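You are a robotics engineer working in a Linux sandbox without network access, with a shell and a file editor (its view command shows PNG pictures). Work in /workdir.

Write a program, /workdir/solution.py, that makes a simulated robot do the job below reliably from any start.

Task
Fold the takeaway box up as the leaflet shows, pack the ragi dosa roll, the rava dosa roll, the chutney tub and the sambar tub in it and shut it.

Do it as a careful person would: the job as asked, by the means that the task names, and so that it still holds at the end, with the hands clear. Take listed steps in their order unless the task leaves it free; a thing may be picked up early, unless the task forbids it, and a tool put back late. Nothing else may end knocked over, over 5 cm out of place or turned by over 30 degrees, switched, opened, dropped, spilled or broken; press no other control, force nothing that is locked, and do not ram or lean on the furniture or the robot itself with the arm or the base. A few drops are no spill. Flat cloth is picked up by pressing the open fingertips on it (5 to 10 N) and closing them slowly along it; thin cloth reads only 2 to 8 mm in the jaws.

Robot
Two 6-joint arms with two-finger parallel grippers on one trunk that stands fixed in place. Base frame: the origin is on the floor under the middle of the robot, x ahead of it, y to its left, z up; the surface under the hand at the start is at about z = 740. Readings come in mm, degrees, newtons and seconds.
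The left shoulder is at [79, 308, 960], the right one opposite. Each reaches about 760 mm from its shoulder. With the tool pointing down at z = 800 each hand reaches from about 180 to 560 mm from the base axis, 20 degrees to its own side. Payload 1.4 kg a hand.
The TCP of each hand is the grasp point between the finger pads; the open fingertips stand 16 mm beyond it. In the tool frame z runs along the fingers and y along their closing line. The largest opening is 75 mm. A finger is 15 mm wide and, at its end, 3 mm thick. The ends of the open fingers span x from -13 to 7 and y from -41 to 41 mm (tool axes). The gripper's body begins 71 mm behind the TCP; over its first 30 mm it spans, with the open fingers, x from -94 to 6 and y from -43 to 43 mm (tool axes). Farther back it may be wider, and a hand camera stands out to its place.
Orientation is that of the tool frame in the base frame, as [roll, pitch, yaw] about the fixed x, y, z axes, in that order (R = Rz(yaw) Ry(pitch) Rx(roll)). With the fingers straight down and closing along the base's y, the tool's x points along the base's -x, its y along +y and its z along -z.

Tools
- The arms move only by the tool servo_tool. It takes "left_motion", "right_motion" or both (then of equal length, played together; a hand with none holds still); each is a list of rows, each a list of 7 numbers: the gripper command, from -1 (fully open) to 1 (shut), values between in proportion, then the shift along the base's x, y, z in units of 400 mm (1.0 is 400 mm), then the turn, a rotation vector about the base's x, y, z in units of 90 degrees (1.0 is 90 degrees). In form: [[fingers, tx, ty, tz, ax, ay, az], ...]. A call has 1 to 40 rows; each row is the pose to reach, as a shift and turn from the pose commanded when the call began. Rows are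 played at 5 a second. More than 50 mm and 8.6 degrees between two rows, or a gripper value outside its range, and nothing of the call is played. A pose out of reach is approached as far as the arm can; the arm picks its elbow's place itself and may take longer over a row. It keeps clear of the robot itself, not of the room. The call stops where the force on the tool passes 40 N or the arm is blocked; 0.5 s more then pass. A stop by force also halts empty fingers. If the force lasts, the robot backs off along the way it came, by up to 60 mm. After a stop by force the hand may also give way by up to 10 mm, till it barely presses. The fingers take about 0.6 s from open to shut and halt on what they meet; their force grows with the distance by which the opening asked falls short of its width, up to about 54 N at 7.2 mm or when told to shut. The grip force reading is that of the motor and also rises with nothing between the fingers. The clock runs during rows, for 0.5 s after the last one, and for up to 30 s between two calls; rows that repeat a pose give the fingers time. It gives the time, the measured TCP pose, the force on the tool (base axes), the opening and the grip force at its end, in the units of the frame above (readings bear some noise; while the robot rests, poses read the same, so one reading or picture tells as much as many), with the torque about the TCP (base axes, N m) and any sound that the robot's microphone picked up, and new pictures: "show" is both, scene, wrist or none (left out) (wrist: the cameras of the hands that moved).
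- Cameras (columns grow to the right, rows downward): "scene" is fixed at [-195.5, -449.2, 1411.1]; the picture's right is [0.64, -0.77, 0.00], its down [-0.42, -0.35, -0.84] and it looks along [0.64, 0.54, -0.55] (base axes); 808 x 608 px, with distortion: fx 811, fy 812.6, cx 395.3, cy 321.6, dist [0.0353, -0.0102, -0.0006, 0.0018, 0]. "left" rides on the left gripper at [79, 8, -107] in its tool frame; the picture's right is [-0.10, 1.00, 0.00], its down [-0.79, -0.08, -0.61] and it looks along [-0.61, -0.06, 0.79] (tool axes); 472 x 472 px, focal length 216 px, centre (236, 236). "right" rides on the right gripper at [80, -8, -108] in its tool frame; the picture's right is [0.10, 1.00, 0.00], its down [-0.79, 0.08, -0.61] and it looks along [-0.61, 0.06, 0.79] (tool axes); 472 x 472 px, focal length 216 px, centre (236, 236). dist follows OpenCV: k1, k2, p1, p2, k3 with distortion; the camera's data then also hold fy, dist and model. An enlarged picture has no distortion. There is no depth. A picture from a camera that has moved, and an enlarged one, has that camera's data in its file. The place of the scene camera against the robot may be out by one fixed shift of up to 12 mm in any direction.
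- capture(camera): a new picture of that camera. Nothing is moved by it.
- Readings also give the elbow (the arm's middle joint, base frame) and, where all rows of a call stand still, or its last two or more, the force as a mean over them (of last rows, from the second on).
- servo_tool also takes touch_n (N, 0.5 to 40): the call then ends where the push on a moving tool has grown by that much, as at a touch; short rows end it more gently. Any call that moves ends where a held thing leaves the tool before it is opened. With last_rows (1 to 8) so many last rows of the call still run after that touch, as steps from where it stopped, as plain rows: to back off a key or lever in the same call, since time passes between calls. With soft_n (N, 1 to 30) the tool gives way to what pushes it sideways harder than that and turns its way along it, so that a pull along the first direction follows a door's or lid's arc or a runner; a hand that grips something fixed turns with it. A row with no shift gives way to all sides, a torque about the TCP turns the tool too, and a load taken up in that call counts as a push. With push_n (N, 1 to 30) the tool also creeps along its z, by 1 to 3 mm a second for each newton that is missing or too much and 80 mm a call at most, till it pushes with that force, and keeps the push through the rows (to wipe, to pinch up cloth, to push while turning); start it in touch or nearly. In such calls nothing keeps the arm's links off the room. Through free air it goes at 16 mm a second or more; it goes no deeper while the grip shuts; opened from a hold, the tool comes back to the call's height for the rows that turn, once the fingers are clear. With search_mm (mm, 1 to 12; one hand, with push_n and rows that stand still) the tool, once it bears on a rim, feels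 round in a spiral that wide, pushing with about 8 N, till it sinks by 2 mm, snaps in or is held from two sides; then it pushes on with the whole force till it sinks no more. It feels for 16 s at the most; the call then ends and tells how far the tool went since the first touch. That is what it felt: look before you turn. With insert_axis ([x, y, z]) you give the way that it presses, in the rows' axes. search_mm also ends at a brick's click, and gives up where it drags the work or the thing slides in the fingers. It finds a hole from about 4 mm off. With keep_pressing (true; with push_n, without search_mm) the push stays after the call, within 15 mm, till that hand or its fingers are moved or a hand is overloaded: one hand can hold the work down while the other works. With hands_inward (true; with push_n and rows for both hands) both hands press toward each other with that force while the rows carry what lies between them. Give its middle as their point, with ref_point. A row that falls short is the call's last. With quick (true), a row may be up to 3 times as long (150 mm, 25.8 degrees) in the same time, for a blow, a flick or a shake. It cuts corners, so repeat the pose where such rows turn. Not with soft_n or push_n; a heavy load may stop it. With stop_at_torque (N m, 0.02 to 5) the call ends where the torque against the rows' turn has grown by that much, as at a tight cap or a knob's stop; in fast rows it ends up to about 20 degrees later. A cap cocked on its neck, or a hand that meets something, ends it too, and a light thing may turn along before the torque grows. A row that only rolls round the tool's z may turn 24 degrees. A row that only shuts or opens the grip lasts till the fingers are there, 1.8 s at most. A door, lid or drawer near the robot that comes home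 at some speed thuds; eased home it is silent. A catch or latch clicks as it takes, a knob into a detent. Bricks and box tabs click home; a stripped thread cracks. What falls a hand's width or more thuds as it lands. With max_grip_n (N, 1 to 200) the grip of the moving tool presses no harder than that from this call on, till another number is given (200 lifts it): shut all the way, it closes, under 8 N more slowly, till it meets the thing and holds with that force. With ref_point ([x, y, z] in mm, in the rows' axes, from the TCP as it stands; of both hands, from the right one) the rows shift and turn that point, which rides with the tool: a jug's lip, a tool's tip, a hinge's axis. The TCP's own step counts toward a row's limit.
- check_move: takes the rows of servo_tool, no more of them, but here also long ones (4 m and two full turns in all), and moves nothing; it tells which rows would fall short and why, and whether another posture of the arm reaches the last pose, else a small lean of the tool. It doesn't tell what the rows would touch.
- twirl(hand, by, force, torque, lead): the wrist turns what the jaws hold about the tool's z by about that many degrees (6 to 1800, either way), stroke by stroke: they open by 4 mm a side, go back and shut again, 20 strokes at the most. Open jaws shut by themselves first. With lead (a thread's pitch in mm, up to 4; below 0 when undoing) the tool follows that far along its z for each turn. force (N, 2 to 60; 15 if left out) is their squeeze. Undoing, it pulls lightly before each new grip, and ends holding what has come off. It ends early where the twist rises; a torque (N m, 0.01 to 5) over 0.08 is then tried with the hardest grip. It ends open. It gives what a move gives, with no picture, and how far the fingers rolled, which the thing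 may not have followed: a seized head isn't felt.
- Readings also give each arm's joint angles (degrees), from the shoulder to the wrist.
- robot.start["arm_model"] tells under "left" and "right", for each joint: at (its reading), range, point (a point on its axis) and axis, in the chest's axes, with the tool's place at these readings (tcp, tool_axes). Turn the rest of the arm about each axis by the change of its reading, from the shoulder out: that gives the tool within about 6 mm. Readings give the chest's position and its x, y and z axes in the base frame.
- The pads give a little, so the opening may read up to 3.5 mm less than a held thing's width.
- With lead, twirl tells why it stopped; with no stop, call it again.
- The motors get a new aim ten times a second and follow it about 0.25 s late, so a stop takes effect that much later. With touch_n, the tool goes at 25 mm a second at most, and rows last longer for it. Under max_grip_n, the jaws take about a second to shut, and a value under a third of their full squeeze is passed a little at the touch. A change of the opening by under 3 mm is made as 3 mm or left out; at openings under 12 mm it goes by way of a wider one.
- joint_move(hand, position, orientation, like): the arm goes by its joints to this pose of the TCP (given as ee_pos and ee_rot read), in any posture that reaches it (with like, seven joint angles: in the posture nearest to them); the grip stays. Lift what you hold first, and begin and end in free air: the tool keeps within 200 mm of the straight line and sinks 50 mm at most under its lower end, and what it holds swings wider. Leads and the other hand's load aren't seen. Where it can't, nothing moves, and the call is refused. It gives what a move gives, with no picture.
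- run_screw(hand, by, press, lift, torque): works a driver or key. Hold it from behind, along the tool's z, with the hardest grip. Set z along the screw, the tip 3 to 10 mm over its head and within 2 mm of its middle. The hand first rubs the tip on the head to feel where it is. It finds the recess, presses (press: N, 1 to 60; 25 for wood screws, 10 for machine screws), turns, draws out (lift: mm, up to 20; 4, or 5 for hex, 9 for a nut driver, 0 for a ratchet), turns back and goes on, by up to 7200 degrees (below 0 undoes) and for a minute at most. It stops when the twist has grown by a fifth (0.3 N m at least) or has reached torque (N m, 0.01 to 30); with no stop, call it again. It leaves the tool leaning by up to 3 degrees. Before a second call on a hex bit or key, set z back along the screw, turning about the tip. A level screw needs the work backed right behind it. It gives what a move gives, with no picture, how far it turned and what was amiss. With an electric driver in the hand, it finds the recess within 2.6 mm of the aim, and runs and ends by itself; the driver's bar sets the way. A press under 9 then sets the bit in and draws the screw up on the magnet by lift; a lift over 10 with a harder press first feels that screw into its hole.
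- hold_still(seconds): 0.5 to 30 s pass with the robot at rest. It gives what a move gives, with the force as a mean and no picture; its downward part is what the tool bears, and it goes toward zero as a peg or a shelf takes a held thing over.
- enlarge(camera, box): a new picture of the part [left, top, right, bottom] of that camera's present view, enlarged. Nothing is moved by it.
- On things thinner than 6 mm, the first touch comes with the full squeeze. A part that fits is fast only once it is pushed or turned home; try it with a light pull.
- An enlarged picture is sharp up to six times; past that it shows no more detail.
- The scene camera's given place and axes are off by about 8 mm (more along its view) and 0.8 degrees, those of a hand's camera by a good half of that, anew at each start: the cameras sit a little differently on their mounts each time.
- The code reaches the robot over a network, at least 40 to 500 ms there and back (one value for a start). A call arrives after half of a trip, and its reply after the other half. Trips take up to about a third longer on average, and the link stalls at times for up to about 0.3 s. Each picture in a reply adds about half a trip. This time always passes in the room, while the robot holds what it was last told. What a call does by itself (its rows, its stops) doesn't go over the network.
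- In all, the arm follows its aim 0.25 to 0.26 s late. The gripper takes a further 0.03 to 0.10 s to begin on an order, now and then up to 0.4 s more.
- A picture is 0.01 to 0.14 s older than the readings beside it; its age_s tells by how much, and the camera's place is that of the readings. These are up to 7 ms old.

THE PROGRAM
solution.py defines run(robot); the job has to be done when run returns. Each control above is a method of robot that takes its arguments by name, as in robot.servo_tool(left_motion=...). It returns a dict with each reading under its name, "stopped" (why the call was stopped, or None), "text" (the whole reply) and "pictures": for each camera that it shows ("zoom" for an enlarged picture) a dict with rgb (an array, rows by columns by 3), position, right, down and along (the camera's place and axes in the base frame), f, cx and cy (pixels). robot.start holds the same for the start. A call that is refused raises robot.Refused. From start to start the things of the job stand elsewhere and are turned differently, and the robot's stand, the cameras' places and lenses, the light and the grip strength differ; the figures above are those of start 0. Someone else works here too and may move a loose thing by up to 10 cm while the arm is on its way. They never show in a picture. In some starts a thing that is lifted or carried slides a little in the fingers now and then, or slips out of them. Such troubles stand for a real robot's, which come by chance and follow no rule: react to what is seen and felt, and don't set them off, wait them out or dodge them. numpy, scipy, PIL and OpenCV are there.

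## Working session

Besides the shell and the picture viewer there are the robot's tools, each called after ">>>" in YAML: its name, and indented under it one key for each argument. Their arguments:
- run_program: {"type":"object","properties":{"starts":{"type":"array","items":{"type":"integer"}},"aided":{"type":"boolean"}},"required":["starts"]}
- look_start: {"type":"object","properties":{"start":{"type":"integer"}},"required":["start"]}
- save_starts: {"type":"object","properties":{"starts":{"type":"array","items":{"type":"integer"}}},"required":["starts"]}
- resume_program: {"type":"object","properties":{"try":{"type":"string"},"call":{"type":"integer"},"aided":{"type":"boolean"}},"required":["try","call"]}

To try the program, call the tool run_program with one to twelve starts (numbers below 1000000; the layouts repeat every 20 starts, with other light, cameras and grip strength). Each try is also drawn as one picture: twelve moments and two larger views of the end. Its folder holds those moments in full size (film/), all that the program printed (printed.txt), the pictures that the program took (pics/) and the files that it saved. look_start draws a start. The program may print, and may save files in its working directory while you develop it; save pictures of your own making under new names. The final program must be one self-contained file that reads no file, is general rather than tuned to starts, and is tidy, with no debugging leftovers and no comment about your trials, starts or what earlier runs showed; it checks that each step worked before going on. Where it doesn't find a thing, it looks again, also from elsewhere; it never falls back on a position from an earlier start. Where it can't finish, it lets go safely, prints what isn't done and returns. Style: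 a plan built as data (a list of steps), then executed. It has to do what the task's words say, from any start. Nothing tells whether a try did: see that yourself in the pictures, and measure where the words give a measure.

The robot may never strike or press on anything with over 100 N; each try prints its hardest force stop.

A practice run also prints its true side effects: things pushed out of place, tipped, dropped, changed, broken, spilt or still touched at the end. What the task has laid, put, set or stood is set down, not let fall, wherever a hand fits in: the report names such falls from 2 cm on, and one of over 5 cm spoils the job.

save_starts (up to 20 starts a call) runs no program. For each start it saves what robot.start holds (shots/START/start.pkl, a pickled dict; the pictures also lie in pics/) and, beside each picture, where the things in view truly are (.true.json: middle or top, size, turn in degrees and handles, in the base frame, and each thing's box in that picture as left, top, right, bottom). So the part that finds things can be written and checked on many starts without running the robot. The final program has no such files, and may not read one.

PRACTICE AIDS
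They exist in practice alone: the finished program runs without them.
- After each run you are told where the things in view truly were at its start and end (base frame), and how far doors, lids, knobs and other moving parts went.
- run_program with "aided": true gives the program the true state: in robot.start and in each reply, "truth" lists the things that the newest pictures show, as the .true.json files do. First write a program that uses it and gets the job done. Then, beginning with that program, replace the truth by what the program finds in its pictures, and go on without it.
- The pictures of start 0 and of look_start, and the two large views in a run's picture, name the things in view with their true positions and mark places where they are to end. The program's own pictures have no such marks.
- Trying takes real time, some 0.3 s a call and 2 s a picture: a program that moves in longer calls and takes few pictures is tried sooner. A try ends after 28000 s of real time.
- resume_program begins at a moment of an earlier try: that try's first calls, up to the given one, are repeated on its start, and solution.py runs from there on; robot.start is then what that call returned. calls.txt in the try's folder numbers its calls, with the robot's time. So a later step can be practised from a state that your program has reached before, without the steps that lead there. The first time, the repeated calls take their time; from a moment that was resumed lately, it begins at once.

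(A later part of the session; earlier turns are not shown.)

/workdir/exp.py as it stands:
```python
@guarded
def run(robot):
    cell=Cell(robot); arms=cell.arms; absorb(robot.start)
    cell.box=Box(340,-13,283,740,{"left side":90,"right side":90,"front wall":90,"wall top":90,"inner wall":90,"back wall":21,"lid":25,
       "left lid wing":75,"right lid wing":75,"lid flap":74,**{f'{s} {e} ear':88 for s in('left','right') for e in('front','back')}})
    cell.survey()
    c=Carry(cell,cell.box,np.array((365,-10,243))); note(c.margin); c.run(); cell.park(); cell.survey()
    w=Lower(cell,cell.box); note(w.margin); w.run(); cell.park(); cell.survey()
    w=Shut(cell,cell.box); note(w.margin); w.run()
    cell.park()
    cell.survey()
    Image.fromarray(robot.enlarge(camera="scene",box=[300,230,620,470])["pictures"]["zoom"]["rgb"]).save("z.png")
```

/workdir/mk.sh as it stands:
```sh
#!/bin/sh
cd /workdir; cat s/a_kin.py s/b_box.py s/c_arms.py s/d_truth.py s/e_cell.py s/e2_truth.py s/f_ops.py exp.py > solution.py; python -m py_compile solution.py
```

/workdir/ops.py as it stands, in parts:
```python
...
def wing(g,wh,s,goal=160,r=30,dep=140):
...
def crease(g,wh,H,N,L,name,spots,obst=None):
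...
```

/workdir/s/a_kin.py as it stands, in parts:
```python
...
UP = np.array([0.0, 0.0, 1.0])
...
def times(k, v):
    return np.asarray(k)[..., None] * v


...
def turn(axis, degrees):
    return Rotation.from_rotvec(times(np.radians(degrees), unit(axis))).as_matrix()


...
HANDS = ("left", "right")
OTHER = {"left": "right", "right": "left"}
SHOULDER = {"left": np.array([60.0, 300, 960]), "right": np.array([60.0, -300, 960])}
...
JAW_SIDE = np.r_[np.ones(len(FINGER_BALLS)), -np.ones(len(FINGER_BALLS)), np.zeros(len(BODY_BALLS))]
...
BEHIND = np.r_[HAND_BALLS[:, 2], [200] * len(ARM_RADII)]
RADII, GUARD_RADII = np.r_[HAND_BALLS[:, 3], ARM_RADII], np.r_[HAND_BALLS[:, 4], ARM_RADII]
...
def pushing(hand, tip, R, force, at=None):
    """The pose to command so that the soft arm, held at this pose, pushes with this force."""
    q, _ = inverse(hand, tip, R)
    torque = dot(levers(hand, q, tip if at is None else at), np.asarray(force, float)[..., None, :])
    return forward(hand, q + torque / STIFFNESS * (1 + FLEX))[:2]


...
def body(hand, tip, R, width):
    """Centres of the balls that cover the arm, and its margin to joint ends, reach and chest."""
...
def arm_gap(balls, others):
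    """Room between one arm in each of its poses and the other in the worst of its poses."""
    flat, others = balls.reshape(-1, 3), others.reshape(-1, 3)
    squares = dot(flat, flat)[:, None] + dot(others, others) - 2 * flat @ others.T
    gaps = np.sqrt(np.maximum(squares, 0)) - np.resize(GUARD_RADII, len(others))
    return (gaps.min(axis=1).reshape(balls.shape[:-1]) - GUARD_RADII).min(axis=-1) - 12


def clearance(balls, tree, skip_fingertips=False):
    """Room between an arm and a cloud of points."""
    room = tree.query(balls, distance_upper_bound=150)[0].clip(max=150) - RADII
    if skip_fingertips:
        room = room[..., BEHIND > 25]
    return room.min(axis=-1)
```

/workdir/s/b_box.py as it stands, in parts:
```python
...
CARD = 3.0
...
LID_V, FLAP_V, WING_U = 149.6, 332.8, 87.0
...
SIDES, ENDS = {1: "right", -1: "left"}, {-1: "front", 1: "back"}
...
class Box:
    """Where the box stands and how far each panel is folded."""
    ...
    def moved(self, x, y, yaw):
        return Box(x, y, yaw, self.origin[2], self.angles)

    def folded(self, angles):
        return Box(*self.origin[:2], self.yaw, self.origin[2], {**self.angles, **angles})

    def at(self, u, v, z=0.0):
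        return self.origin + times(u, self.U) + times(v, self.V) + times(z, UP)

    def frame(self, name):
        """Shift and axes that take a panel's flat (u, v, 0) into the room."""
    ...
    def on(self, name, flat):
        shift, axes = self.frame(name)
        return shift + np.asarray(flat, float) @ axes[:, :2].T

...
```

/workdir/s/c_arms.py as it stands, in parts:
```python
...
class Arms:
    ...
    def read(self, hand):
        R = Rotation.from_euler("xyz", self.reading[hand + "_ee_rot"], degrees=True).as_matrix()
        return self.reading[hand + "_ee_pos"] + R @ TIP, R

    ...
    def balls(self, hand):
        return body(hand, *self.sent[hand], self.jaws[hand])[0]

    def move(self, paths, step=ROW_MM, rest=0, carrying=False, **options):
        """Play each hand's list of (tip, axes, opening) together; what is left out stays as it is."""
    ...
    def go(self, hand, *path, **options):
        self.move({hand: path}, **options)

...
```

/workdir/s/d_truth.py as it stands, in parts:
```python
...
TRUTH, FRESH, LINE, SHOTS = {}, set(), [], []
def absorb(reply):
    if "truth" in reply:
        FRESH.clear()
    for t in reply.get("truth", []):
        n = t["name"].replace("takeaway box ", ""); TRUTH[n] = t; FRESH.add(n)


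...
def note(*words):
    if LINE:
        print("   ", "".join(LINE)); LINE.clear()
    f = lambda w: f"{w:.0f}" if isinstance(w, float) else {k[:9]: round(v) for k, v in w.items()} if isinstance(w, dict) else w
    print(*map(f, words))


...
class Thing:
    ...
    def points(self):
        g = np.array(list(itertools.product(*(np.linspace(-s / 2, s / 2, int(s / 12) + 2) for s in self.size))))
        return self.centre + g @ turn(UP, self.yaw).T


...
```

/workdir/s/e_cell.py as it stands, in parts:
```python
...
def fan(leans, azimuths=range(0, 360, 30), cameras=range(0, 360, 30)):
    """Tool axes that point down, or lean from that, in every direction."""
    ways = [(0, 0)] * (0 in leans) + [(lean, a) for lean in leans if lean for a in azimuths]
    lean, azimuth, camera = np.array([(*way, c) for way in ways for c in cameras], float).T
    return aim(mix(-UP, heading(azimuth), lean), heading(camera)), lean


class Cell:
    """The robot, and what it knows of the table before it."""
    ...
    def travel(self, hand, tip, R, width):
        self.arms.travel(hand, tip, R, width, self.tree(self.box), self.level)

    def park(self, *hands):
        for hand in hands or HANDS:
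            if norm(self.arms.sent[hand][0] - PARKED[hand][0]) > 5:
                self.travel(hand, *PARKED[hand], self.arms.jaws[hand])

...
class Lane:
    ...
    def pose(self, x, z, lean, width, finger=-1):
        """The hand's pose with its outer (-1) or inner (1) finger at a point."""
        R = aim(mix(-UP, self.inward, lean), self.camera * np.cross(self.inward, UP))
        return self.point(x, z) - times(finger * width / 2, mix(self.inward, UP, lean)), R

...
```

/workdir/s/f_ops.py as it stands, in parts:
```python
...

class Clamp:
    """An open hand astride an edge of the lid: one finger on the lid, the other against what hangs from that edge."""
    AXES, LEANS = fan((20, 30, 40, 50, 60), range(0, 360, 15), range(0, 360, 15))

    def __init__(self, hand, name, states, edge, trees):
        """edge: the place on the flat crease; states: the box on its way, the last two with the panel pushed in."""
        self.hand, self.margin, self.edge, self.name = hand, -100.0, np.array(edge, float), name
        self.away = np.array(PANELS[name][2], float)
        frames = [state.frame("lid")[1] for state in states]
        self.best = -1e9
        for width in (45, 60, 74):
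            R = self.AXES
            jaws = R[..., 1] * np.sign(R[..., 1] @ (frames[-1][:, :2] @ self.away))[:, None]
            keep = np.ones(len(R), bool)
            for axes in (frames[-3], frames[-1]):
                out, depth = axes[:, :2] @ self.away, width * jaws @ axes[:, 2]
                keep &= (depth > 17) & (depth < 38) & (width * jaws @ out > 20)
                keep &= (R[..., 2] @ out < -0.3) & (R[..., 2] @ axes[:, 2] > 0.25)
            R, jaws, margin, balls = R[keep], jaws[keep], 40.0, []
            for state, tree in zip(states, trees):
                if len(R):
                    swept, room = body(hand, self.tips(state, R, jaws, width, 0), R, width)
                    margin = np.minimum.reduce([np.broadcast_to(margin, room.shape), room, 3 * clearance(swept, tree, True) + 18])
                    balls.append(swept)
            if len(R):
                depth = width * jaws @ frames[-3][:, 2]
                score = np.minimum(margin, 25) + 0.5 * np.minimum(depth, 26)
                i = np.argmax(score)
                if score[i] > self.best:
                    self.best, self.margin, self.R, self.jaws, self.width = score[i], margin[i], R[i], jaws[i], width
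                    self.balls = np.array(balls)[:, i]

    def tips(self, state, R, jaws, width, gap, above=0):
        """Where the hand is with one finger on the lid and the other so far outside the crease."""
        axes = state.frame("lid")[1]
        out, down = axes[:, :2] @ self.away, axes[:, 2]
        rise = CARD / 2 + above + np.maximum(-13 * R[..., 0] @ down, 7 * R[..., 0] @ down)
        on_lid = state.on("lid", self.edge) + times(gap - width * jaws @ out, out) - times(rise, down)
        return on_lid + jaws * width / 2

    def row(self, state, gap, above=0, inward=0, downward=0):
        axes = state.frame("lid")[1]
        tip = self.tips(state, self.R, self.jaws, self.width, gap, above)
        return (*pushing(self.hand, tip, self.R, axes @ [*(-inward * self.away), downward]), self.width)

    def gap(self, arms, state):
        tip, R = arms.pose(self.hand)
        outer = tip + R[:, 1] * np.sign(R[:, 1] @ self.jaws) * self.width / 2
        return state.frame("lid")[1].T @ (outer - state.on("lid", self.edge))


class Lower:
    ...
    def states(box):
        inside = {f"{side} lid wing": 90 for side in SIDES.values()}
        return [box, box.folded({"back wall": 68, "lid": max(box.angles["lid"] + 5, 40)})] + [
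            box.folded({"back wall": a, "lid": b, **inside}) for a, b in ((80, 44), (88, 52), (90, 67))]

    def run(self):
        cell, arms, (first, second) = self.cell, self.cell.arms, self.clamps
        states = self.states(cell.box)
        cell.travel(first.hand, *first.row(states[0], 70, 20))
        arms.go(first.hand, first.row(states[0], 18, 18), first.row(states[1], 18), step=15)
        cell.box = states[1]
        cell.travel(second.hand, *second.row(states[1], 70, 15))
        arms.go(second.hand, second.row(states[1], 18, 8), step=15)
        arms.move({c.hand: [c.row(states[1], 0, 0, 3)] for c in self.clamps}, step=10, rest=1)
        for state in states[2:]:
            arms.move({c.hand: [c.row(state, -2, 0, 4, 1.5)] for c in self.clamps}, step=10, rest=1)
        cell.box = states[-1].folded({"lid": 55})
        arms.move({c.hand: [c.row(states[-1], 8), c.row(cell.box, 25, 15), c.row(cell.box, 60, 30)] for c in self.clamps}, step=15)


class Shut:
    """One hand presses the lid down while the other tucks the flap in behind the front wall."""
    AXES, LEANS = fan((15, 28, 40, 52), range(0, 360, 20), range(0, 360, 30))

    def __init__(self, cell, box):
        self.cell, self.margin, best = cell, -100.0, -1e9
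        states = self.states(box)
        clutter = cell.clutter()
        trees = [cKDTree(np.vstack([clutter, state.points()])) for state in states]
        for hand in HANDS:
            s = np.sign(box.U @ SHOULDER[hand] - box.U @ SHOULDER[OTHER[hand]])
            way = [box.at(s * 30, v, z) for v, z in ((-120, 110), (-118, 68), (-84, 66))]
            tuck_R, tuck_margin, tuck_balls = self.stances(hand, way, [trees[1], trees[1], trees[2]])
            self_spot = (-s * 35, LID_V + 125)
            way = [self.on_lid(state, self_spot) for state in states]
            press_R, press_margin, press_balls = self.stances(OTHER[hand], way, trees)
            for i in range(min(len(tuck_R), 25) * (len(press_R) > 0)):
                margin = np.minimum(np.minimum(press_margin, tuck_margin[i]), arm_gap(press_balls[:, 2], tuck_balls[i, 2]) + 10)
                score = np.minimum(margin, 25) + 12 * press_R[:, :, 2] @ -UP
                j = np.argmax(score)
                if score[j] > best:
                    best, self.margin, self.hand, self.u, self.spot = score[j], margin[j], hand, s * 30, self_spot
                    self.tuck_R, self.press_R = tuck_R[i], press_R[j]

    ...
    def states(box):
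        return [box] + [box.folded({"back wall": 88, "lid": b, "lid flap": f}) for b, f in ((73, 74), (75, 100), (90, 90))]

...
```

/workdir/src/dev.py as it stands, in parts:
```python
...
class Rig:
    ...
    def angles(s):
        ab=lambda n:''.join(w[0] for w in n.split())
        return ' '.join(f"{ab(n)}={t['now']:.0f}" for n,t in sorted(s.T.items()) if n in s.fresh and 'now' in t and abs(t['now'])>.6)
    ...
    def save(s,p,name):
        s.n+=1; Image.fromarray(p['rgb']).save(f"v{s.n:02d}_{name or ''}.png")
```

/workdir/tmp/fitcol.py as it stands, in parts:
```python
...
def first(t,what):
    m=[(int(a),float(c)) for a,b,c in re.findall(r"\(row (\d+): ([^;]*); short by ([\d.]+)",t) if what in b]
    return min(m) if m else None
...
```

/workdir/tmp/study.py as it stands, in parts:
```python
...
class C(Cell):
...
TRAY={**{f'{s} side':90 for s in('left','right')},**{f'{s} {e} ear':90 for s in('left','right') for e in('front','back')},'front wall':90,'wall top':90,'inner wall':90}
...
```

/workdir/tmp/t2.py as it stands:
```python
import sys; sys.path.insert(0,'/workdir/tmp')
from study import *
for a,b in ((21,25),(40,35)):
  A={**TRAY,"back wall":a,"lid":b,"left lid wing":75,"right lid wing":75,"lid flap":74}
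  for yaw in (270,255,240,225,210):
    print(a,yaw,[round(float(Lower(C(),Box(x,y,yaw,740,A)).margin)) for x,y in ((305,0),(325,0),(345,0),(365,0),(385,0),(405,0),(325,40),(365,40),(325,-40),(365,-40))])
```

View /workdir/runs/063_start5/film.png

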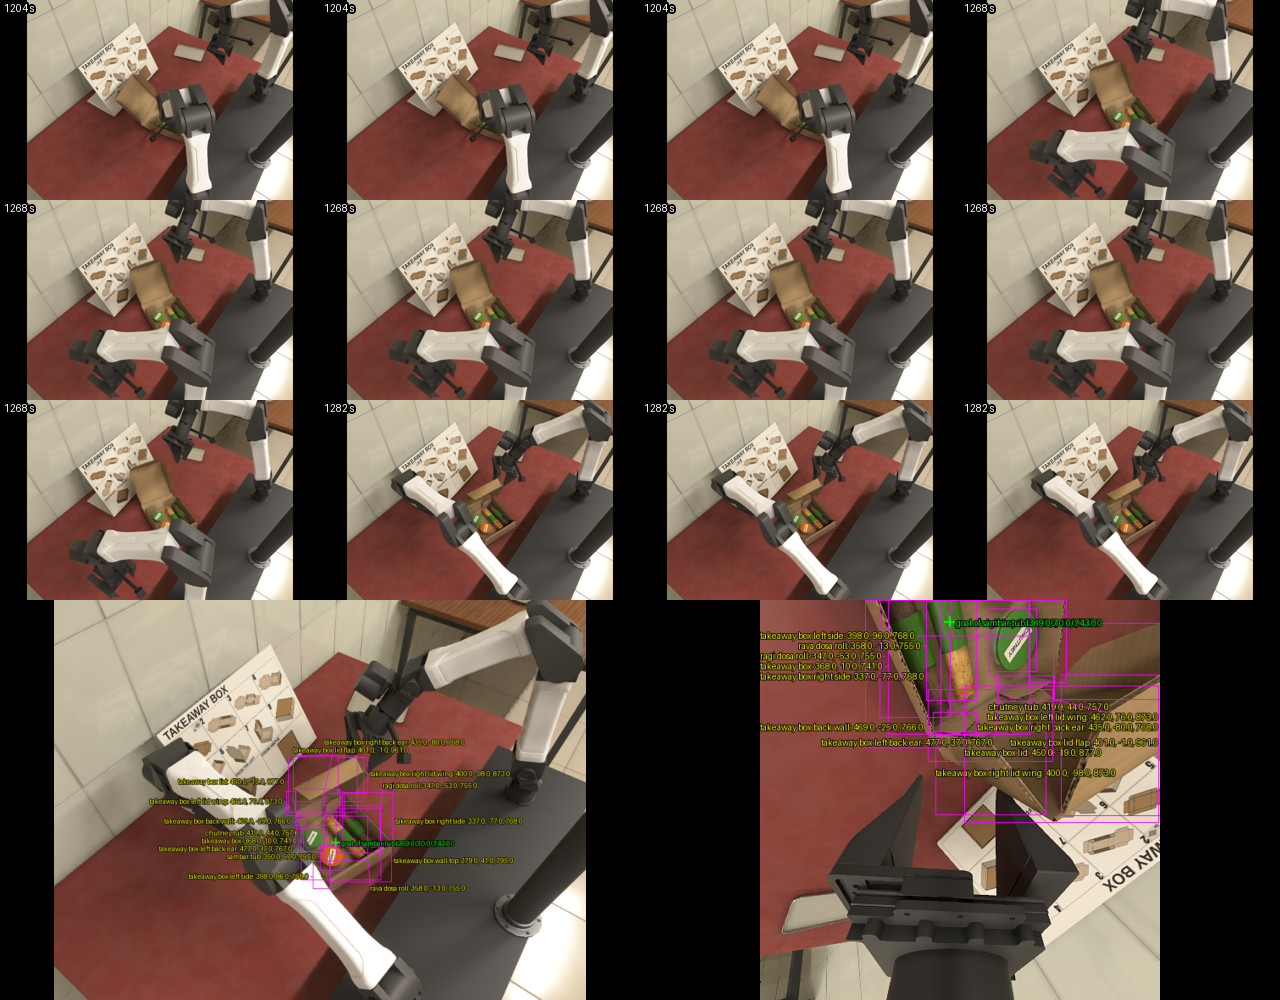

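```bash
cd /workdir; python3 - <<'E'
s=open('s/f_ops.py').read()
s=s.replace("""                    balls.append(swept)
            if len(R):
""","""                    balls.append(swept)
            if len(R):
                for state in (states[0], states[-1]):
                    near = self.tips(state, R, jaws, width, 18, 12)
                    margin = np.minimum(margin, 6 + body(hand, np.array([near, near - 30 * R[..., 2]]), R, width)[1].min(axis=0))
""")
s=s.replace('''    def gap(self, arms, state):
        tip, R = arms.pose(self.hand)
        outer = tip + R[:, 1] * np.sign(R[:, 1] @ self.jaws) * self.width / 2
        return state.frame("lid")[1].T @ (outer - state.on("lid", self.edge))
''','''    def clear(self, state):
        """The two rows that take the hand off the lid."""
        tip, R, width = self.row(state, 18, 12)
        return [(tip, R, width), (tip - 30 * R[:, 2], R, width)]
''')
s=s.replace("""        cell.travel(first.hand, *first.row(states[0], 70, 20))
        arms.go(first.hand, first.row(states[0], 18, 18), first.row(states[1], 18), step=15)
""","""        cell.travel(first.hand, *first.clear(states[0])[1])
        arms.go(first.hand, first.clear(states[0])[0], first.row(states[1], 18), step=15)
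""")
s=s.replace("""        cell.travel(second.hand, *second.row(states[1], 70, 15))
        arms.go(second.hand, second.row(states[1], 18, 8), step=15)
""","""        cell.travel(second.hand, *second.clear(states[1])[1])
        arms.go(second.hand, second.clear(states[1])[0], step=15)
""")
s=s.replace("[c.row(states[-1], 8), c.row(cell.box, 25, 15), c.row(cell.box, 60, 30)]","[c.row(states[-1], 8), *c.clear(cell.box)]")
s=s.replace("for state in (states[0], states[-1]):\n                    near","for state in (states[0], states[-1].folded({\"lid\": 55})):\n                    near")
open('s/f_ops.py','w').write(s)
E
./mk.sh; python3 tmp/t2.py
```

```text
21 270 [-96, -96, 8, 2, -100, -100, -96, -100, -96, 2]
21 255 [-96, 8, 8, 8, 9, 5, 8, 8, 8, 8]
21 240 [9, 9, 9, 5, 1, -100, 9, 5, 9, 5]
21 225 [5, 1, -100, -100, -100, -100, 5, -100, -100, -100]
21 210 [-100, -100, -100, -100, -100, -100, -100, -100, -100, -100]
40 270 [-96, -96, 10, 4, 3, 0, -96, 10, -96, 10]
40 255 [-96, 8, 8, 8, 17, 14, 8, 8, 8, 8]
40 240 [10, 10, 11, 5, 1, -100, 10, 5, 10, 5]
40 225 [5, 1, -100, -100, -100, -100, 5, -100, -100, -100]
40 210 [-100, -100, -100, -100, -100, -100, -100, -100, -100, -100]
```

```bash
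cd /workdir; python3 - <<'E'
s=open('s/f_ops.py').read()
i=s.index('class Clamp:'); j=s.index('class Shut:')
s=s[:i]+'''class Clamp:
    """An open hand astride a side edge of the lid: one finger on the lid, the other against the wing."""
    AXES, _ = fan((20, 30, 40, 50, 60), range(0, 360, 15), range(0, 360, 15))

    def __init__(self, hand, s, states, trees):
        """states: the box on its way; the hand comes to the first and leaves the last."""
        self.hand, self.s, self.yaw, self.margin, best = hand, s, states[0].yaw, -100.0, -1e9
        for width in (45, 60, 74):
            R, out, down = self.AXES, s * states[0].U, states[-4].frame("lid")[1][:, 2]
            jaws = R[..., 1] * np.sign(R[..., 1] @ out)[:, None]
            depth = width * jaws @ down
            keep = (depth > 18) & (depth < 36) & (width * jaws @ out > 20) & (R[..., 2] @ out < -0.3) & (R[..., 2] @ down > 0.25)
            R, depth, margin, balls = R[keep], depth[keep], 40.0, []
            for state, tree in zip(states, trees):
                swept, room = body(hand, *self.pose(state, R, width, 0, 0), width)
                margin = np.minimum(np.minimum(margin, room), 3 * clearance(swept, tree, True) + 18)
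                balls.append(swept)
            for state, back in itertools.product((states[0], states[-1]), (0, 30)):
                tip, axes = self.pose(state, R, width, 18, 12)
                margin = np.minimum(margin, 6 + body(hand, tip - back * axes[..., 2], axes, width)[1])
            score = np.minimum(margin, 25) + 0.5 * np.minimum(depth, 26)
            if len(R) and score.max() > best:
                i = np.argmax(score)
                best, self.margin, self.R, self.width, self.balls = score[i], margin[i], R[i], width, np.array(balls)[:, i]

    def pose(self, state, R, width, gap, above):
        """The hand's pose with one finger so high over the lid and the other so far outside the crease."""
        R, out, down = turn(UP, state.yaw - self.yaw) @ R, self.s * state.U, state.frame("lid")[1][:, 2]
        span = times(width * np.sign(R[..., 1] @ out), R[..., 1])
        rise = CARD / 2 + above + np.maximum(-13 * R[..., 0] @ down, 7 * R[..., 0] @ down)
        return state.on("lid", (self.s * WING_U, LID_V + 125)) + times(gap - span @ out, out) - times(rise, down) + span / 2, R

    def row(self, state, gap, above=0, inward=0, downward=0):
        force = state.frame("lid")[1] @ [-inward * self.s, 0, downward]
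        return (*pushing(self.hand, *self.pose(state, self.R, self.width, gap, above), force), self.width)

    def clear(self, state):
        """The two rows that take the hand off the lid."""
        tip, R, width = self.row(state, 18, 12)
        return [(tip, R, width), (tip - 30 * R[:, 2], R, width)]


class Lower:
    """Lower the lid with both hands holding the wings in, then swing the box's front round toward a hand."""
    SLIDE, SWING = 25.0, 28.0

    def __init__(self, cell, box):
        self.cell, self.margin = cell, -100.0
        states = self.states(box)
        clutter = cell.clutter()
        trees = [cKDTree(np.vstack([clutter, state.points()])) for state in states]
        sides = {hand: np.sign(box.U[1] * SHOULDER[hand][1]) for hand in HANDS}
        for first in HANDS:
            clamps = [Clamp(hand, sides[hand], states[skip:], trees[skip:]) for skip, hand in enumerate((first, OTHER[first]))]
            margin = min(clamp.margin for clamp in clamps)
            if margin > max(self.margin, 0):
                margin = min(margin, *(arm_gap(clamps[1].balls[i], clamps[0].balls[i]) + 10 for i in (-3, -2)))
                if margin > self.margin:
                    self.margin, self.clamps = margin, clamps
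        if self.margin > 0:
            self.margin = min(self.margin, Shut(cell, states[-1]).margin + 4)

    def states(self, box):
        inside = box.folded({f"{side} lid wing": 90 for side in SIDES.values()})
        states = [box, box.folded({"back wall": 68, "lid": max(box.angles["lid"] + 5, 40)})]
        for a, b, slide, swing in ((80, 44, 0.2, 0), (88, 52, 0.6, 0), (90, 67, 1, 0), (90, 67, 1, 1), (88, 55, 1, 1)):
            place = box.origin - slide * self.SLIDE * box.V
            yaw = box.yaw + swing * self.SWING * np.sign(box.U[0])
            states.append(inside.moved(*place[:2], yaw).folded({"back wall": a, "lid": b}))
        return states

    def run(self):
        cell, arms, (first, second) = self.cell, self.cell.arms, self.clamps
        start, raised, *sinking, swung, end = self.states(cell.box)
        cell.travel(first.hand, *first.clear(start)[1])
        arms.go(first.hand, first.clear(start)[0], first.row(raised, 18), step=15)
        cell.box = raised
        cell.travel(second.hand, *second.clear(raised)[1])
        arms.go(second.hand, second.clear(raised)[0], step=15)
        arms.move({c.hand: [c.row(raised, 0, 0, 3)] for c in self.clamps}, step=10, rest=1)
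        for state in sinking:
            arms.move({c.hand: [c.row(state, -2, 0, 4, 1.5)] for c in self.clamps}, step=10, rest=1)
            note(cell.angles(), TRUTH["takeaway box"]["centre"][:2], TRUTH["takeaway box"]["yaw"], state.origin[:2])
        turning = [swung.moved(*swung.origin[:2], yaw) for yaw in np.linspace(start.yaw, swung.yaw, 6)]
        arms.move({c.hand: [c.row(state, -2, 0, 4, 2) for state in turning] for c in self.clamps}, step=10, rest=1)
        note(cell.angles(), TRUTH["takeaway box"]["centre"][:2], TRUTH["takeaway box"]["yaw"])
        arms.move({c.hand: [c.row(swung, 8), *c.clear(end)] for c in self.clamps}, step=15)
        cell.box = end


'''+s[j:]
open('s/f_ops.py','w').write(s)
E
./mk.sh; time python3 tmp/t2.py
```

```text
21 270 [-96, 9, 1, 2, 1, 1, 9, -100, 9, 3]
21 255 [-100, -100, 5, 9, 9, 2, -100, 9, -100, 9]
21 240 [-100, -100, -100, 2, 1, 1, 1, 2, -100, 1]
21 225 [-100, 1, 1, 1, -100, -100, 3, 1, 1, 1]
21 210 [-100, -100, -100, -100, -100, -100, -100, -100, -100, -100]
40 270 [-96, 6, 9, 3, 3, 0, 8, 3, 8, 9]
40 255 [-100, 9, 7, 11, 12, 4, 7, 11, 9, 7]
40 240 [-100, 9, 5, 5, 1, 1, 9, 5, 7, 5]
40 225 [-100, 1, 1, 1, -100, -100, 3, 1, 1, 1]
40 210 [-100, -100, -100, -100, -100, -100, -100, -100, -100, -100]
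real	0m58.464s
user	1m9.504s
sys	0m2.724s
```

```bash
cd /workdir; cat > tmp/t3.py <<'E'
import sys; sys.path.insert(0,'/workdir/tmp')
from study import *
A={**TRAY,"back wall":88,"lid":55,"left lid wing":90,"right lid wing":90,"lid flap":74}
AX,LE=fan((0,15,28,40,52),range(0,360,20),range(0,360,20))
def tuckm(box,hand,u,width,f):
    st=Shut.states(box); trees=[cKDTree(s.points()) for s in st[1:3]]
    R=AX; m=40.
    for (v,z),tr in zip(((-118,100),(-118,68),(-84,66)),(trees[0],trees[0],trees[1])):
        tips=box.at(u,v,z)-f*width/2*R[...,1]
        balls,mg=body(hand,tips,R,width)
        room=tr.query(balls,distance_upper_bound=150)[0].clip(max=150)-RADII
        mask=(BEHIND>25)|(np.r_[JAW_SIDE,np.zeros(6)]*f<0)*(width>0)
        m=np.minimum(np.minimum(m,mg+4),3*room[...,mask].min(-1)+18)
    i=np.argmax(m); return m[i],R[i,:,2]
for yaw in (270,255,240):
  for x in (285,305,325,345):
    box=Box(x,0,yaw,740,A)
    print(yaw,x,[ (h[0],w,[round(max(tuckm(box,h,u,w,f)[0] for f in (1,-1))) for u in ((-50,-20) if h=='left' else (50,20))]) for h in HANDS for w in (0,75)])
E
python3 tmp/t3.py
```

```text
270 285 [('l', 0, [-18, -19]), ('l', 75, [-19, -18]), ('r', 0, [-18, -19]), ('r', 75, [-19, -18])]
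270 305 [('l', 0, [-1, -1]), ('l', 75, [-1, -1]), ('r', 0, [-1, -1]), ('r', 75, [-1, -1])]
270 325 [('l', 0, [6, 6]), ('l', 75, [6, 7]), ('r', 0, [6, 6]), ('r', 75, [8, 7])]
270 345 [('l', 0, [6, 6]), ('l', 75, [12, 9]), ('r', 0, [6, 6]), ('r', 75, [12, 9])]
255 285 [('l', 0, [-3, -10]), ('l', 75, [-3, -10]), ('r', 0, [-20, -19]), ('r', 75, [-19, -19])]
255 305 [('l', 0, [5, 5]), ('l', 75, [7, 5]), ('r', 0, [-8, -2]), ('r', 75, [-9, -2])]
255 325 [('l', 0, [7, 5]), ('l', 75, [16, 9]), ('r', 0, [5, 5]), ('r', 75, [6, 4])]
255 345 [('l', 0, [10, 5]), ('l', 75, [21, 17]), ('r', 0, [5, 5]), ('r', 75, [8, 11])]
240 285 [('l', 0, [9, 5]), ('l', 75, [16, 5]), ('r', 0, [-21, -13]), ('r', 75, [-21, -13])]
240 305 [('l', 0, [15, 6]), ('l', 75, [16, 9]), ('r', 0, [-8, 5]), ('r', 75, [-10, 4])]
240 325 [('l', 0, [23, 18]), ('l', 75, [33, 17]), ('r', 0, [6, 6]), ('r', 75, [5, 8])]
240 345 [('l', 0, [31, 21]), ('l', 75, [40, 25]), ('r', 0, [6, 13]), ('r', 75, [8, 10])]
```

```bash
cd /workdir; python3 - <<'E'
s=open('s/f_ops.py').read()
s=s.replace('''        for a, b, slide, swing in ((80, 44, 0.2, 0), (88, 52, 0.6, 0), (90, 67, 1, 0), (90, 67, 1, 1), (88, 55, 1, 1)):
            place = box.origin - slide * self.SLIDE * box.V
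            yaw = box.yaw + swing * self.SWING * np.sign(box.U[0])
            states.append(inside.moved(*place[:2], yaw).folded({"back wall": a, "lid": b}))
        return states
''','''        for a, b, slide in ((80, 44, 0.2), (88, 52, 0.6), (90, 67, 1)):
            place = box.origin - slide * self.SLIDE * box.V
            states.append(inside.moved(*place[:2], box.yaw).folded({"back wall": a, "lid": b}))
        swung = self.swung(states[-1], 1)
        return states + [swung, swung.folded({"lid": 55})]

    def swung(self, box, share):
        """The box turned about the hand that is nearer to the robot."""
        side = np.sign(box.U[0])
        pivot, angle = box.at(-side * WING_U, PV), side * share * self.SWING
        return box.moved(*(pivot + turn(UP, angle) @ (box.origin - pivot))[:2], box.yaw + angle)
''')
s=s.replace("turning = [swung.moved(*swung.origin[:2], yaw) for yaw in np.linspace(start.yaw, swung.yaw, 6)]","turning = [self.swung(sinking[-1], share) for share in np.linspace(0, 1, 6)]")
s=s.replace("turn(UP, state.yaw - self.yaw) @ R","turn(UP, SH * (state.yaw - self.yaw)) @ R").replace("class Clamp:","SH, PV = 1, -20\nclass Clamp:")
open('s/f_ops.py','w').write(s)
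E
./mk.sh; cat > tmp/t2.py <<'E'
import sys; sys.path.insert(0,'/workdir/tmp')
import study
from study import *
G=Lower.__init__.__globals__
a,b=38,33
A={**TRAY,"back wall":a,"lid":b,"left lid wing":75,"right lid wing":75,"lid flap":74}
for sh,sw in ((1,22),(0.4,22),(0,15)):
  G['SH']=sh; Lower.SWING=sw
  for yaw in (265,255,245):
    print(sh,sw,yaw,[round(float(Lower(C(),Box(x,y,yaw,740,A)).margin)) for x,y in ((305,0),(325,0),(345,0),(365,0),(385,0),(335,50),(335,-50))])
E
time python3 tmp/t2.py
```

```text
1 22 265 [9, 6, 13, 0, 2, 8, 8]
1 22 255 [9, 8, 8, 8, 8, 11, 8]
1 22 245 [17, 16, 12, 10, 7, 19, 10]
0.4 22 265 [9, 6, 13, 5, 13, 8, 8]
0.4 22 255 [16, 13, 10, 17, 10, 14, 10]
0.4 22 245 [19, 19, 18, 10, 7, 21, 19]
0 15 265 [6, 6, 11, 5, 13, 8, 8]
0 15 255 [10, 14, 10, 17, 12, 16, 10]
0 15 245 [19, 19, 19, 10, 7, 21, 22]
real	0m42.219s
user	0m54.745s
sys	0m3.245s
```

```bash
cd /workdir; sed -i 's/(-118, 68), (-84, 66))\]/(-118, 68), (-90, 66))]/' s/f_ops.py; ./mk.sh; sed -i 's/for sh,sw in .*/for sh,sw in ((0,15),(0,0.01)):/; s/for yaw in (265,255,245)/for yaw in (270,260,250,240)/' tmp/t2.py; python3 tmp/t2.py
```

```text
0 15 270 [2, 6, 12, -100, 2, 9, 7]
0 15 260 [10, 16, 10, 10, 13, 16, 12]
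0 15 250 [17, 22, 21, 17, 17, 16, 24]
0 15 240 [22, 22, 11, 5, 1, 16, 12]
0 0.01 270 [-96, -96, 3, -100, 2, -13, -13]
0 0.01 260 [-96, -96, 2, 10, 13, 1, 1]
0 0.01 250 [-96, 3, 11, 17, 17, 9, 9]
0 0.01 240 [8, 17, 11, 5, 1, 16, 12]
```

```bash
cd /workdir; python3 - <<'E'
s=open('s/f_ops.py').read()
s=s.replace("SH, PV = 1, -20\n","").replace("-side * WING_U, PV)","-side * WING_U, -20)").replace("SLIDE, SWING = 25.0, 28.0","SLIDE, SWING = 25.0, 15.0")
s=s.replace("R, out, down = turn(UP, SH * (state.yaw - self.yaw)) @ R, self.s * state.U, state.frame","out, down = self.s * state.U, state.frame")
s=s.replace("self.hand, self.s, self.yaw, self.margin, best = hand, s, states[0].yaw, -100.0, -1e9","self.hand, self.s, self.margin, best = hand, s, -100.0, -1e9")
open('s/f_ops.py','w').write(s)
E
sed -i 's/(365,-10,243)/(335,-20,248)/' exp.py; ./mk.sh
```

```text
(no output)
```

>>> resume_program:
  try: "061_start5"
  call: 546
  aided: true

```text
start 5: the program ran to its end; ended at 1362 s after 58 calls; force stops 0; side effects: none; picture: runs/064_start5/film.png
truly, at the start (base frame, mm): takeaway box middle [407.0, 28.0, 741.0], turned 161.0 degrees; ragi dosa roll middle [550.0, -489.0, 756.0], turned -71.0 degrees; takeaway box inside top [406.0, 26.0, 743.0], turned 161.0 degrees; rava dosa roll middle [568.0, -547.0, 756.0], turned -74.0 degrees; chutney tub middle [325.0, 354.0, 754.0], turned 168.0 degrees; sambar tub middle [636.0, 238.0, 754.0], turned 30.0 degrees; takeaway box lid middle [328.0, -200.0, 741.0], turned to 0.0 degrees (shut 90.0, open 0.0); takeaway box lid flap middle [290.0, -308.0, 741.0], turned to 0.0 degrees (shut 90.0, open 0.0); takeaway box left lid wing middle [428.0, -239.0, 741.0], turned to 0.0 degrees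 (shut 90.0, open 0.0); takeaway box right lid wing middle [224.0, -168.0, 741.0], turned to 0.0 degrees (shut 90.0, open 0.0); takeaway box back wall middle [366.0, -89.0, 741.0], turned to -0.0 degrees (shut 90.0, open 0.0); takeaway box left back ear middle [478.0, -127.0, 742.0], turned to 0.0 degrees (shut 90.0, open 0.0); takeaway box right back ear middle [255.0, -50.0, 742.0], turned to 0.0 degrees (shut 90.0, open 0.0); takeaway box right front ear middle [335.0, 182.0, 741.0], turned to 0.0 degrees (shut 90.0, open 0.0); takeaway box left side middle [518.0, -11.0, 741.0], turned to -0.0 degrees (shut 90.0, open 0.0); takeaway box right side middle [295.0, 66.0, 741.0], turned to -0.0 degrees (shut 90.0, open 0.0)
truly, at the end (base frame, mm): takeaway box middle [327.0, -26.0, 741.0], turned -109.0 degrees; ragi dosa roll middle [306.0, -89.0, 755.0], turned -108.0 degrees; takeaway box inside top [329.0, -26.0, 743.0], turned -109.0 degrees; rava dosa roll middle [317.0, -49.0, 755.0], turned -108.0 degrees; chutney tub middle [378.0, 6.0, 757.0], turned -79.0 degrees; sambar tub middle [307.0, 20.0, 757.0], turned -69.0 degrees; takeaway box right lid wing middle [500.0, -183.0, 825.0], turned to 74.7 degrees (shut 90.0, open 0.0); takeaway box right side middle [297.0, -112.0, 768.0], turned to 91.4 degrees (shut 90.0, open 0.0); takeaway box right back ear middle [395.0, -114.0, 767.0], turned to 90.2 degrees (shut 90.0, open 0.0); steel dosa platter middle [559.0, -518.0, 744.0], turned -73.0 degrees; takeaway box left side middle [357.0, 60.0, 768.0], turned to 91.3 degrees (shut 90.0, open 0.0); takeaway box back wall middle [443.0, -66.0, 748.0], turned to 13.3 degrees (shut 90.0, open 0.0); takeaway box lid middle [538.0, -99.0, 806.0], turned to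 21.4 degrees (shut 90.0, open 0.0); takeaway box wall top middle [239.0, 4.0, 795.0], turned to 86.3 degrees (shut 90.0, open 0.0); takeaway box lid flap middle [602.0, -121.0, 879.0], turned to 74.4 degrees (shut 90.0, open 0.0); takeaway box front wall middle [235.0, 6.0, 768.0], turned to 89.5 degrees (shut 90.0, open 0.0)
truly, parts that move: takeaway box lid turns from 90 (shut) to 0 (open) degrees: 0 at the start, 0 to 24.6 on the way, 21.4 at the end; takeaway box lid flap turns from 90 (shut) to 0 (open) degrees: 0 at the start, 0 to 74.5 on the way, 74.4 at the end; takeaway box left lid wing turns from 90 (shut) to 0 (open) degrees: 0 at the start, 0 to 72.1 on the way, 72 at the end; takeaway box right lid wing turns from 90 (shut) to 0 (open) degrees: 0 at the start, 0 to 78.1 on the way, 74.7 at the end; takeaway box back wall turns from 90 (shut) to 0 (open) degrees: -0 at the start, -0 to 20.4 on the way, 13.3 at the end; takeaway box left back ear turns from 90 (shut) to 0 (open) degrees: 0 at the start, 0 to 88.5 on the way, 88.4 at the end; takeaway box right back ear turns from 90 (shut) to 0 (open) degrees: 0 at the start, 0 to 90.2 on the way, 90.2 at the end; takeaway box right front ear turns from 90 (shut) to 0 (open) degrees: 0 at the start, 0 to 89.6 on the way, 89.6 at the end
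t=1239 [338. -11.] -77 fw=90 wt=86 iw=93 bw=20 l=25 lf=74 rs=89 rlw=78 rfe=88 rbe=90 ls=91 llw=72 lfe=88 lbe=88
16
t=1268 [327. -25.] -108 fw=90 wt=86 iw=93 bw=20 l=24 lf=74 rs=92 rlw=78 rfe=90 rbe=90 ls=91 llw=72 lfe=88 lbe=88
9
bw=13 fw=90 iw=93 lbe=88 llw=72 ls=91 rbe=90 rlw=75 rs=91 wt=86 [327.0, -26.0] -109 [322.2 -23.5]
bw=13 fw=90 iw=93 lbe=88 llw=72 ls=91 rbe=90 rlw=75 rs=91 wt=86 [327.0, -26.0] -109 [312.7 -20.4]
bw=13 fw=90 iw=93 lbe=88 llw=72 ls=91 rbe=90 rlw=75 rs=91 wt=86 [327.0, -26.0] -109 [303.2 -17.3]
bw=13 fw=90 iw=93 lbe=88 llw=72 ls=91 rbe=90 rlw=75 rs=91 wt=86 [327.0, -26.0] -109
t=1313 [327. -26.] -109 fw=90 wt=86 iw=93 bw=13 l=21 lf=74 rs=91 rlw=75 rfe=90 rbe=90 ls=91 llw=72 lfe=88 lbe=88
11
shut 11 left [-0.11, -0.63, -0.77] [0.04, 0.25, -0.97]
lid bw=13 fw=90 iw=93 lbe=88 ls=91 l=21 rbe=90 rlw=75 rs=91 wt=86 [327.0, -26.0] [-388.8 -173.3  158. ] [ 41.7 -24.3  96.7] [-0.1  1.4 -2.8] []
flap bw=13 fw=90 iw=93 lbe=88 ls=91 l=21 rbe=90 rlw=75 rs=91 wt=86 [327.0, -26.0] [-30.3 -70.9  73.8] [ 41.9 -24.5  96.4] [-0.   1.2 -2.4] []
in bw=13 fw=90 iw=93 lbe=88 ls=91 l=21 rbe=90 rlw=75 rs=91 wt=86 [327.0, -26.0] [-30.2 -70.8  73.8] [ 44.6 -27.3  84.3] [-0.2  1.2 -2.4] []
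in bw=13 fw=90 iw=93 lbe=88 ls=91 l=21 rbe=90 rlw=75 rs=91 wt=86 [327.0, -26.0] [-30.2 -70.7  73.8] [ 44.5 -27.8  74.8] [-0.2  2.8 -5.3] []
off bw=13 fw=90 iw=93 lbe=88 ls=91 l=21 rbe=90 rlw=75 rs=91 wt=86 [327.0, -26.0] [ -31.4 -121.8  115.6] [ 44.5 -27.9  74.6] [-0.1  2.7 -5. ] []
home bw=13 fw=90 iw=93 lbe=88 ls=91 l=21 rbe=90 rlw=75 rs=91 wt=86 [327.0, -26.0] [ -31.4 -121.6  115.6] [ 45.5 -28.1  64.1] [-0.1  1.6 -3.2] []
home bw=13 fw=90 iw=93 lbe=88 ls=91 l=21 rbe=90 rlw=75 rs=91 wt=86 [327.0, -26.0] [ -31.4 -121.6  115.8] [ 46.4 -27.2  55.3] [-0.1  2.4 -5.2] []
home bw=13 fw=90 iw=93 lbe=88 ls=91 l=21 rbe=90 rlw=75 rs=91 wt=86 [327.0, -26.0] [ -31.3 -121.4  115.8] [ 59.1 -28.5  46.7] [-0.2  1.5 -3.5] []
free bw=13 fw=90 iw=93 lbe=88 ls=91 l=21 rbe=90 rlw=75 rs=91 wt=86 [327.0, -26.0] [ -31.3 -121.5  115.9] [ 36.6 -25.  131. ] [-0.2  1.2 -1.1] []
t=1361 [327. -26.] -109 fw=90 wt=86 iw=93 bw=13 l=21 lf=74 rs=91 rlw=75 rfe=90 rbe=90 ls=91 llw=72 lfe=88 lbe=88
end
```

```bash
cd /workdir; python3 - <<'E'
s=open('s/f_ops.py').read()
s=s.replace('''            for state, back in itertools.product((states[0], states[-1]), (0, 30)):
                tip, axes = self.pose(state, R, width, 18, 12)
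                margin = np.minimum(margin, 6 + body(hand, tip - back * axes[..., 2], axes, width)[1])
''','''            for i in (0, -1):
                swept, room = body(hand, *self.pose(states[i], R, width, 32, 24), width)
                margin = np.minimum.reduce([margin, room + 6, 3 * clearance(swept, trees[i]), 2 * (swept[..., 2] - RADII - states[0].origin[2]).min(-1)])
''')
s=s.replace('''        tip, R, width = self.row(state, 18, 12)
        return [(tip, R, width), (tip - 30 * R[:, 2], R, width)]
''','''        return [self.row(state, 18, 10), self.row(state, 32, 24)]
''')
open('s/f_ops.py','w').write(s)
E
./mk.sh; sed -i 's/for sh,sw in .*/for sh,sw,a,b in ((0,15,20,24),(0,15,38,33)):\n  A.update({"back wall":a,"lid":b})/' tmp/t2.py; python3 tmp/t2.py; grep -n capture runs/064_start5/calls.txt | tail -8; sed -n '560,570p' runs/064_start5/calls.txt
```

```text
0 15 270 [2, 2, -100, 0, -100, 1, 1]
0 15 260 [4, 4, 4, 4, 4, 4, 4]
0 15 250 [4, 5, 5, 5, 2, 5, 5]
0 15 240 [2, 2, 2, 2, 1, 2, 7]
0 15 270 [2, 6, 10, -100, -100, 9, 7]
0 15 260 [10, 18, 12, 7, 13, 17, 12]
0 15 250 [20, 24, 24, 17, 17, 26, 24]
0 15 240 [22, 22, 6, 5, 1, 19, 8]
551:551 1236.0 s capture
554:554 1242.5 s capture
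562:562 1258.9 s capture
565:565 1265.5 s capture
580:580 1303.2 s capture
583:583 1309.7 s capture
599:599 1351.4 s capture
602:602 1357.9 s capture
560 1255.4 s servo_tool
561 1258.6 s servo_tool
562 1258.9 s capture
563 1262.3 s servo_tool
564 1265.1 s servo_tool
565 1265.5 s capture
566 1268.4 s servo_tool
567 1272.1 s servo_tool
568 1276.2 s servo_tool
569 1279.3 s servo_tool
570 1280.9 s servo_tool
```

```bash
cd /workdir; cat > exp.py <<'E'
@guarded
def run(robot):
    cell=Cell(robot); arms=cell.arms; absorb(robot.start)
    cell.box=Box(327,-25,-108,740,{"left side":90,"right side":90,"front wall":90,"wall top":90,"inner wall":90,"back wall":20,"lid":24,
       "left lid wing":72,"right lid wing":78,"lid flap":74,**{f'{s} {e} ear':88 for s in('left','right') for e in('front','back')}})
    w=Lower(cell,cell.box); note(w.margin,[(c.hand,c.width,c.R[:,2].round(2).tolist()) for c in w.clamps]); w.run(); cell.park(); cell.survey()
    if cell.box.angles["lid"]<45: return
    w=Shut(cell,cell.box); note(w.margin); w.run()
    cell.park()
    cell.survey()
    Image.fromarray(robot.enlarge(camera="scene",box=[300,230,620,470])["pictures"]["zoom"]["rgb"]).save("z.png")
E
./mk.sh
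```

```text
(no output)
```

>>> resume_program:
  try: "064_start5"
  call: 566
  aided: true

```text
start 5: the program ran to its end; ended at 1361 s after 38 calls; force stops 0; side effects: none; picture: runs/065_start5/film.png
truly, at the start (base frame, mm): takeaway box middle [407.0, 28.0, 741.0], turned 161.0 degrees; ragi dosa roll middle [550.0, -489.0, 756.0], turned -71.0 degrees; takeaway box inside top [406.0, 26.0, 743.0], turned 161.0 degrees; rava dosa roll middle [568.0, -547.0, 756.0], turned -74.0 degrees; chutney tub middle [325.0, 354.0, 754.0], turned 168.0 degrees; sambar tub middle [636.0, 238.0, 754.0], turned 30.0 degrees; takeaway box lid middle [328.0, -200.0, 741.0], turned to 0.0 degrees (shut 90.0, open 0.0); takeaway box lid flap middle [290.0, -308.0, 741.0], turned to 0.0 degrees (shut 90.0, open 0.0); takeaway box left lid wing middle [428.0, -239.0, 741.0], turned to 0.0 degrees (shut 90.0, open 0.0); takeaway box right lid wing middle [224.0, -168.0, 741.0], turned to 0.0 degrees (shut 90.0, open 0.0); takeaway box back wall middle [366.0, -89.0, 741.0], turned to -0.0 degrees (shut 90.0, open 0.0); takeaway box left back ear middle [478.0, -127.0, 742.0], turned to 0.0 degrees (shut 90.0, open 0.0); takeaway box right back ear middle [255.0, -50.0, 742.0], turned to 0.0 degrees (shut 90.0, open 0.0); takeaway box right front ear middle [335.0, 182.0, 741.0], turned to 0.0 degrees (shut 90.0, open 0.0); takeaway box left side middle [518.0, -11.0, 741.0], turned to -0.0 degrees (shut 90.0, open 0.0); takeaway box right side middle [295.0, 66.0, 741.0], turned to -0.0 degrees (shut 90.0, open 0.0)
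truly, at the end (base frame, mm): takeaway box middle [306.0, -31.0, 741.0], turned -123.0 degrees; takeaway box right lid wing middle [259.0, -105.0, 777.0], turned to 88.5 degrees (shut 90.0, open 0.0); takeaway box right side middle [257.0, -107.0, 768.0], turned to 91.2 degrees (shut 90.0, open 0.0); steel dosa platter middle [559.0, -518.0, 744.0], turned -73.0 degrees; takeaway box back wall middle [387.0, -83.0, 768.0], turned to 90.2 degrees (shut 90.0, open 0.0); takeaway box lid middle [310.0, -33.0, 798.0], turned to 87.7 degrees (shut 90.0, open 0.0); takeaway box left lid wing middle [354.0, 43.0, 777.0], turned to 88.4 degrees (shut 90.0, open 0.0); takeaway box left side middle [355.0, 46.0, 768.0], turned to 91.1 degrees (shut 90.0, open 0.0); takeaway box lid flap middle [216.0, 27.0, 793.0], turned to 22.6 degrees (shut 90.0, open 0.0); takeaway box wall top middle [227.0, 20.0, 795.0], turned to 86.4 degrees (shut 90.0, open 0.0); takeaway box front wall middle [224.0, 22.0, 768.0], turned to 89.5 degrees (shut 90.0, open 0.0)
truly, parts that move: takeaway box lid turns from 90 (shut) to 0 (open) degrees: 0 at the start, 0 to 88.3 on the way, 87.7 at the end; takeaway box lid flap turns from 90 (shut) to 0 (open) degrees: 0 at the start, 0 to 77.5 on the way, 22.6 at the end; takeaway box left lid wing turns from 90 (shut) to 0 (open) degrees: 0 at the start, 0 to 99.2 on the way, 88.4 at the end; takeaway box right lid wing turns from 90 (shut) to 0 (open) degrees: 0 at the start, 0 to 114.1 on the way, 88.5 at the end; takeaway box back wall turns from 90 (shut) to 0 (open) degrees: -0 at the start, -0 to 90.5 on the way, 90.2 at the end; takeaway box left back ear turns from 90 (shut) to 0 (open) degrees: 0 at the start, 0 to 90 on the way, 89.8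 at the end; takeaway box right back ear turns from 90 (shut) to 0 (open) degrees: 0 at the start, 0 to 90.2 on the way, 90 at the end; takeaway box right front ear turns from 90 (shut) to 0 (open) degrees: 0 at the start, 0 to 0 on the way, 0 at the end
5 [('right', 45, [0.0, 0.77, -0.64]), ('left', 45, [-0.13, -0.48, -0.87])]
bw=76 lbe=89 llw=91 ls=91 l=46 lf=74 rbe=90 rlw=105 rs=91 wt=86 [306.0, -22.0] -108 [322.2 -23.5]
bw=87 lbe=90 llw=90 ls=91 l=48 lf=74 rbe=90 rlw=106 rs=91 wt=86 [294.0, -19.0] -107 [312.7 -20.4]
fw=90 lbe=90 llw=91 ls=91 l=62 lf=74 rbe=90 rlw=114 rs=91 wt=86 [285.0, -16.0] -107 [303.2 -17.3]
bw=84 lbe=89 llw=99 ls=91 l=68 lf=74 rbe=90 rlw=110 rs=91 wt=86 [294.0, -11.0] -111
t=1314 [294. -14.] -113 fw=90 wt=86 iw=90 bw=86 l=66 lf=74 rs=91 rlw=90 rfe=88 rbe=90 ls=91 llw=90 lfe=88 lbe=90
-1
shut -1 left [-0.32, -0.56, -0.77] [-0.04, 0.25, -0.97]
lid bw=90 fw=90 lbe=90 llw=90 ls=91 l=71 lf=74 rbe=90 rlw=90 rs=91 wt=86 [294.0, -14.0] [-377.6 -165.3  157.6] [ 37.9 -22.7 100.2] [-0.6  1.7 -5.1] []
flap bw=87 fw=90 lbe=90 llw=90 ls=91 l=76 lf=78 rbe=90 rlw=90 rs=91 wt=86 [306.0, -31.0] [-31.5 -78.4  70.5] [ 39.7 -19.5  97.8] [-1.3  2.2 -3.6] []
in bw=89 fw=90 lbe=90 llw=89 ls=91 l=79 lf=76 rbe=90 rlw=90 rs=91 wt=86 [306.0, -31.0] [-30.6 -74.4  70.9] [ 39.9 -23.2  88. ] [-1.1  2.3 -5.7] []
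in bw=90 fw=90 lbe=90 llw=89 ls=91 l=83 lf=64 rbe=90 rlw=89 rs=91 wt=86 [306.0, -31.0] [-30.2 -73.4  70.6] [ 39.3 -26.3  77.8] [-0.5  1.9 -6. ] []
off bw=90 fw=90 lbe=90 llw=89 ls=91 l=83 lf=64 rbe=90 rlw=89 rs=91 wt=86 [306.0, -31.0] [ -31.4 -122.1  115.4] [ 39.3 -26.3  77.7] [-0.5  1.8 -5.7] []
home bw=90 fw=90 lbe=90 llw=88 ls=91 l=86 lf=42 rbe=90 rlw=89 rs=91 wt=86 [306.0, -31.0] [ -31.5 -122.1  115.7] [ 39.1 -26.9  69.8] [-0.6  2.6 -8.6] []
home bw=90 fw=90 lbe=90 llw=88 ls=91 l=88 lf=6 rbe=90 rlw=88 rs=91 wt=86 [306.0, -31.0] [ -31.5 -122.1  115.8] [ 38.6 -27.5  64.4] [ -0.8   5.9 -16.5] []
home bw=90 fw=90 lbe=90 llw=88 ls=91 l=88 lf=6 rbe=90 rlw=88 rs=91 wt=86 [306.0, -31.0] [ -31.5 -121.9  115.9] [ 39.3 -28.2  63.3] [ -0.6   4.6 -21.2] []
free bw=90 fw=90 lbe=90 llw=88 ls=91 l=88 lf=23 rbe=90 rlw=88 rs=91 wt=86 [306.0, -31.0] [ -31.4 -121.9  116. ] [ 35.1 -26.5 132.3] [ 0.1  0.6 -1. ] []
t=1360 [306. -31.] -123 fw=90 wt=86 iw=90 bw=90 l=88 lf=23 rs=91 rlw=88 rfe=88 rbe=90 ls=91 llw=88 lfe=88 lbe=90
end
```

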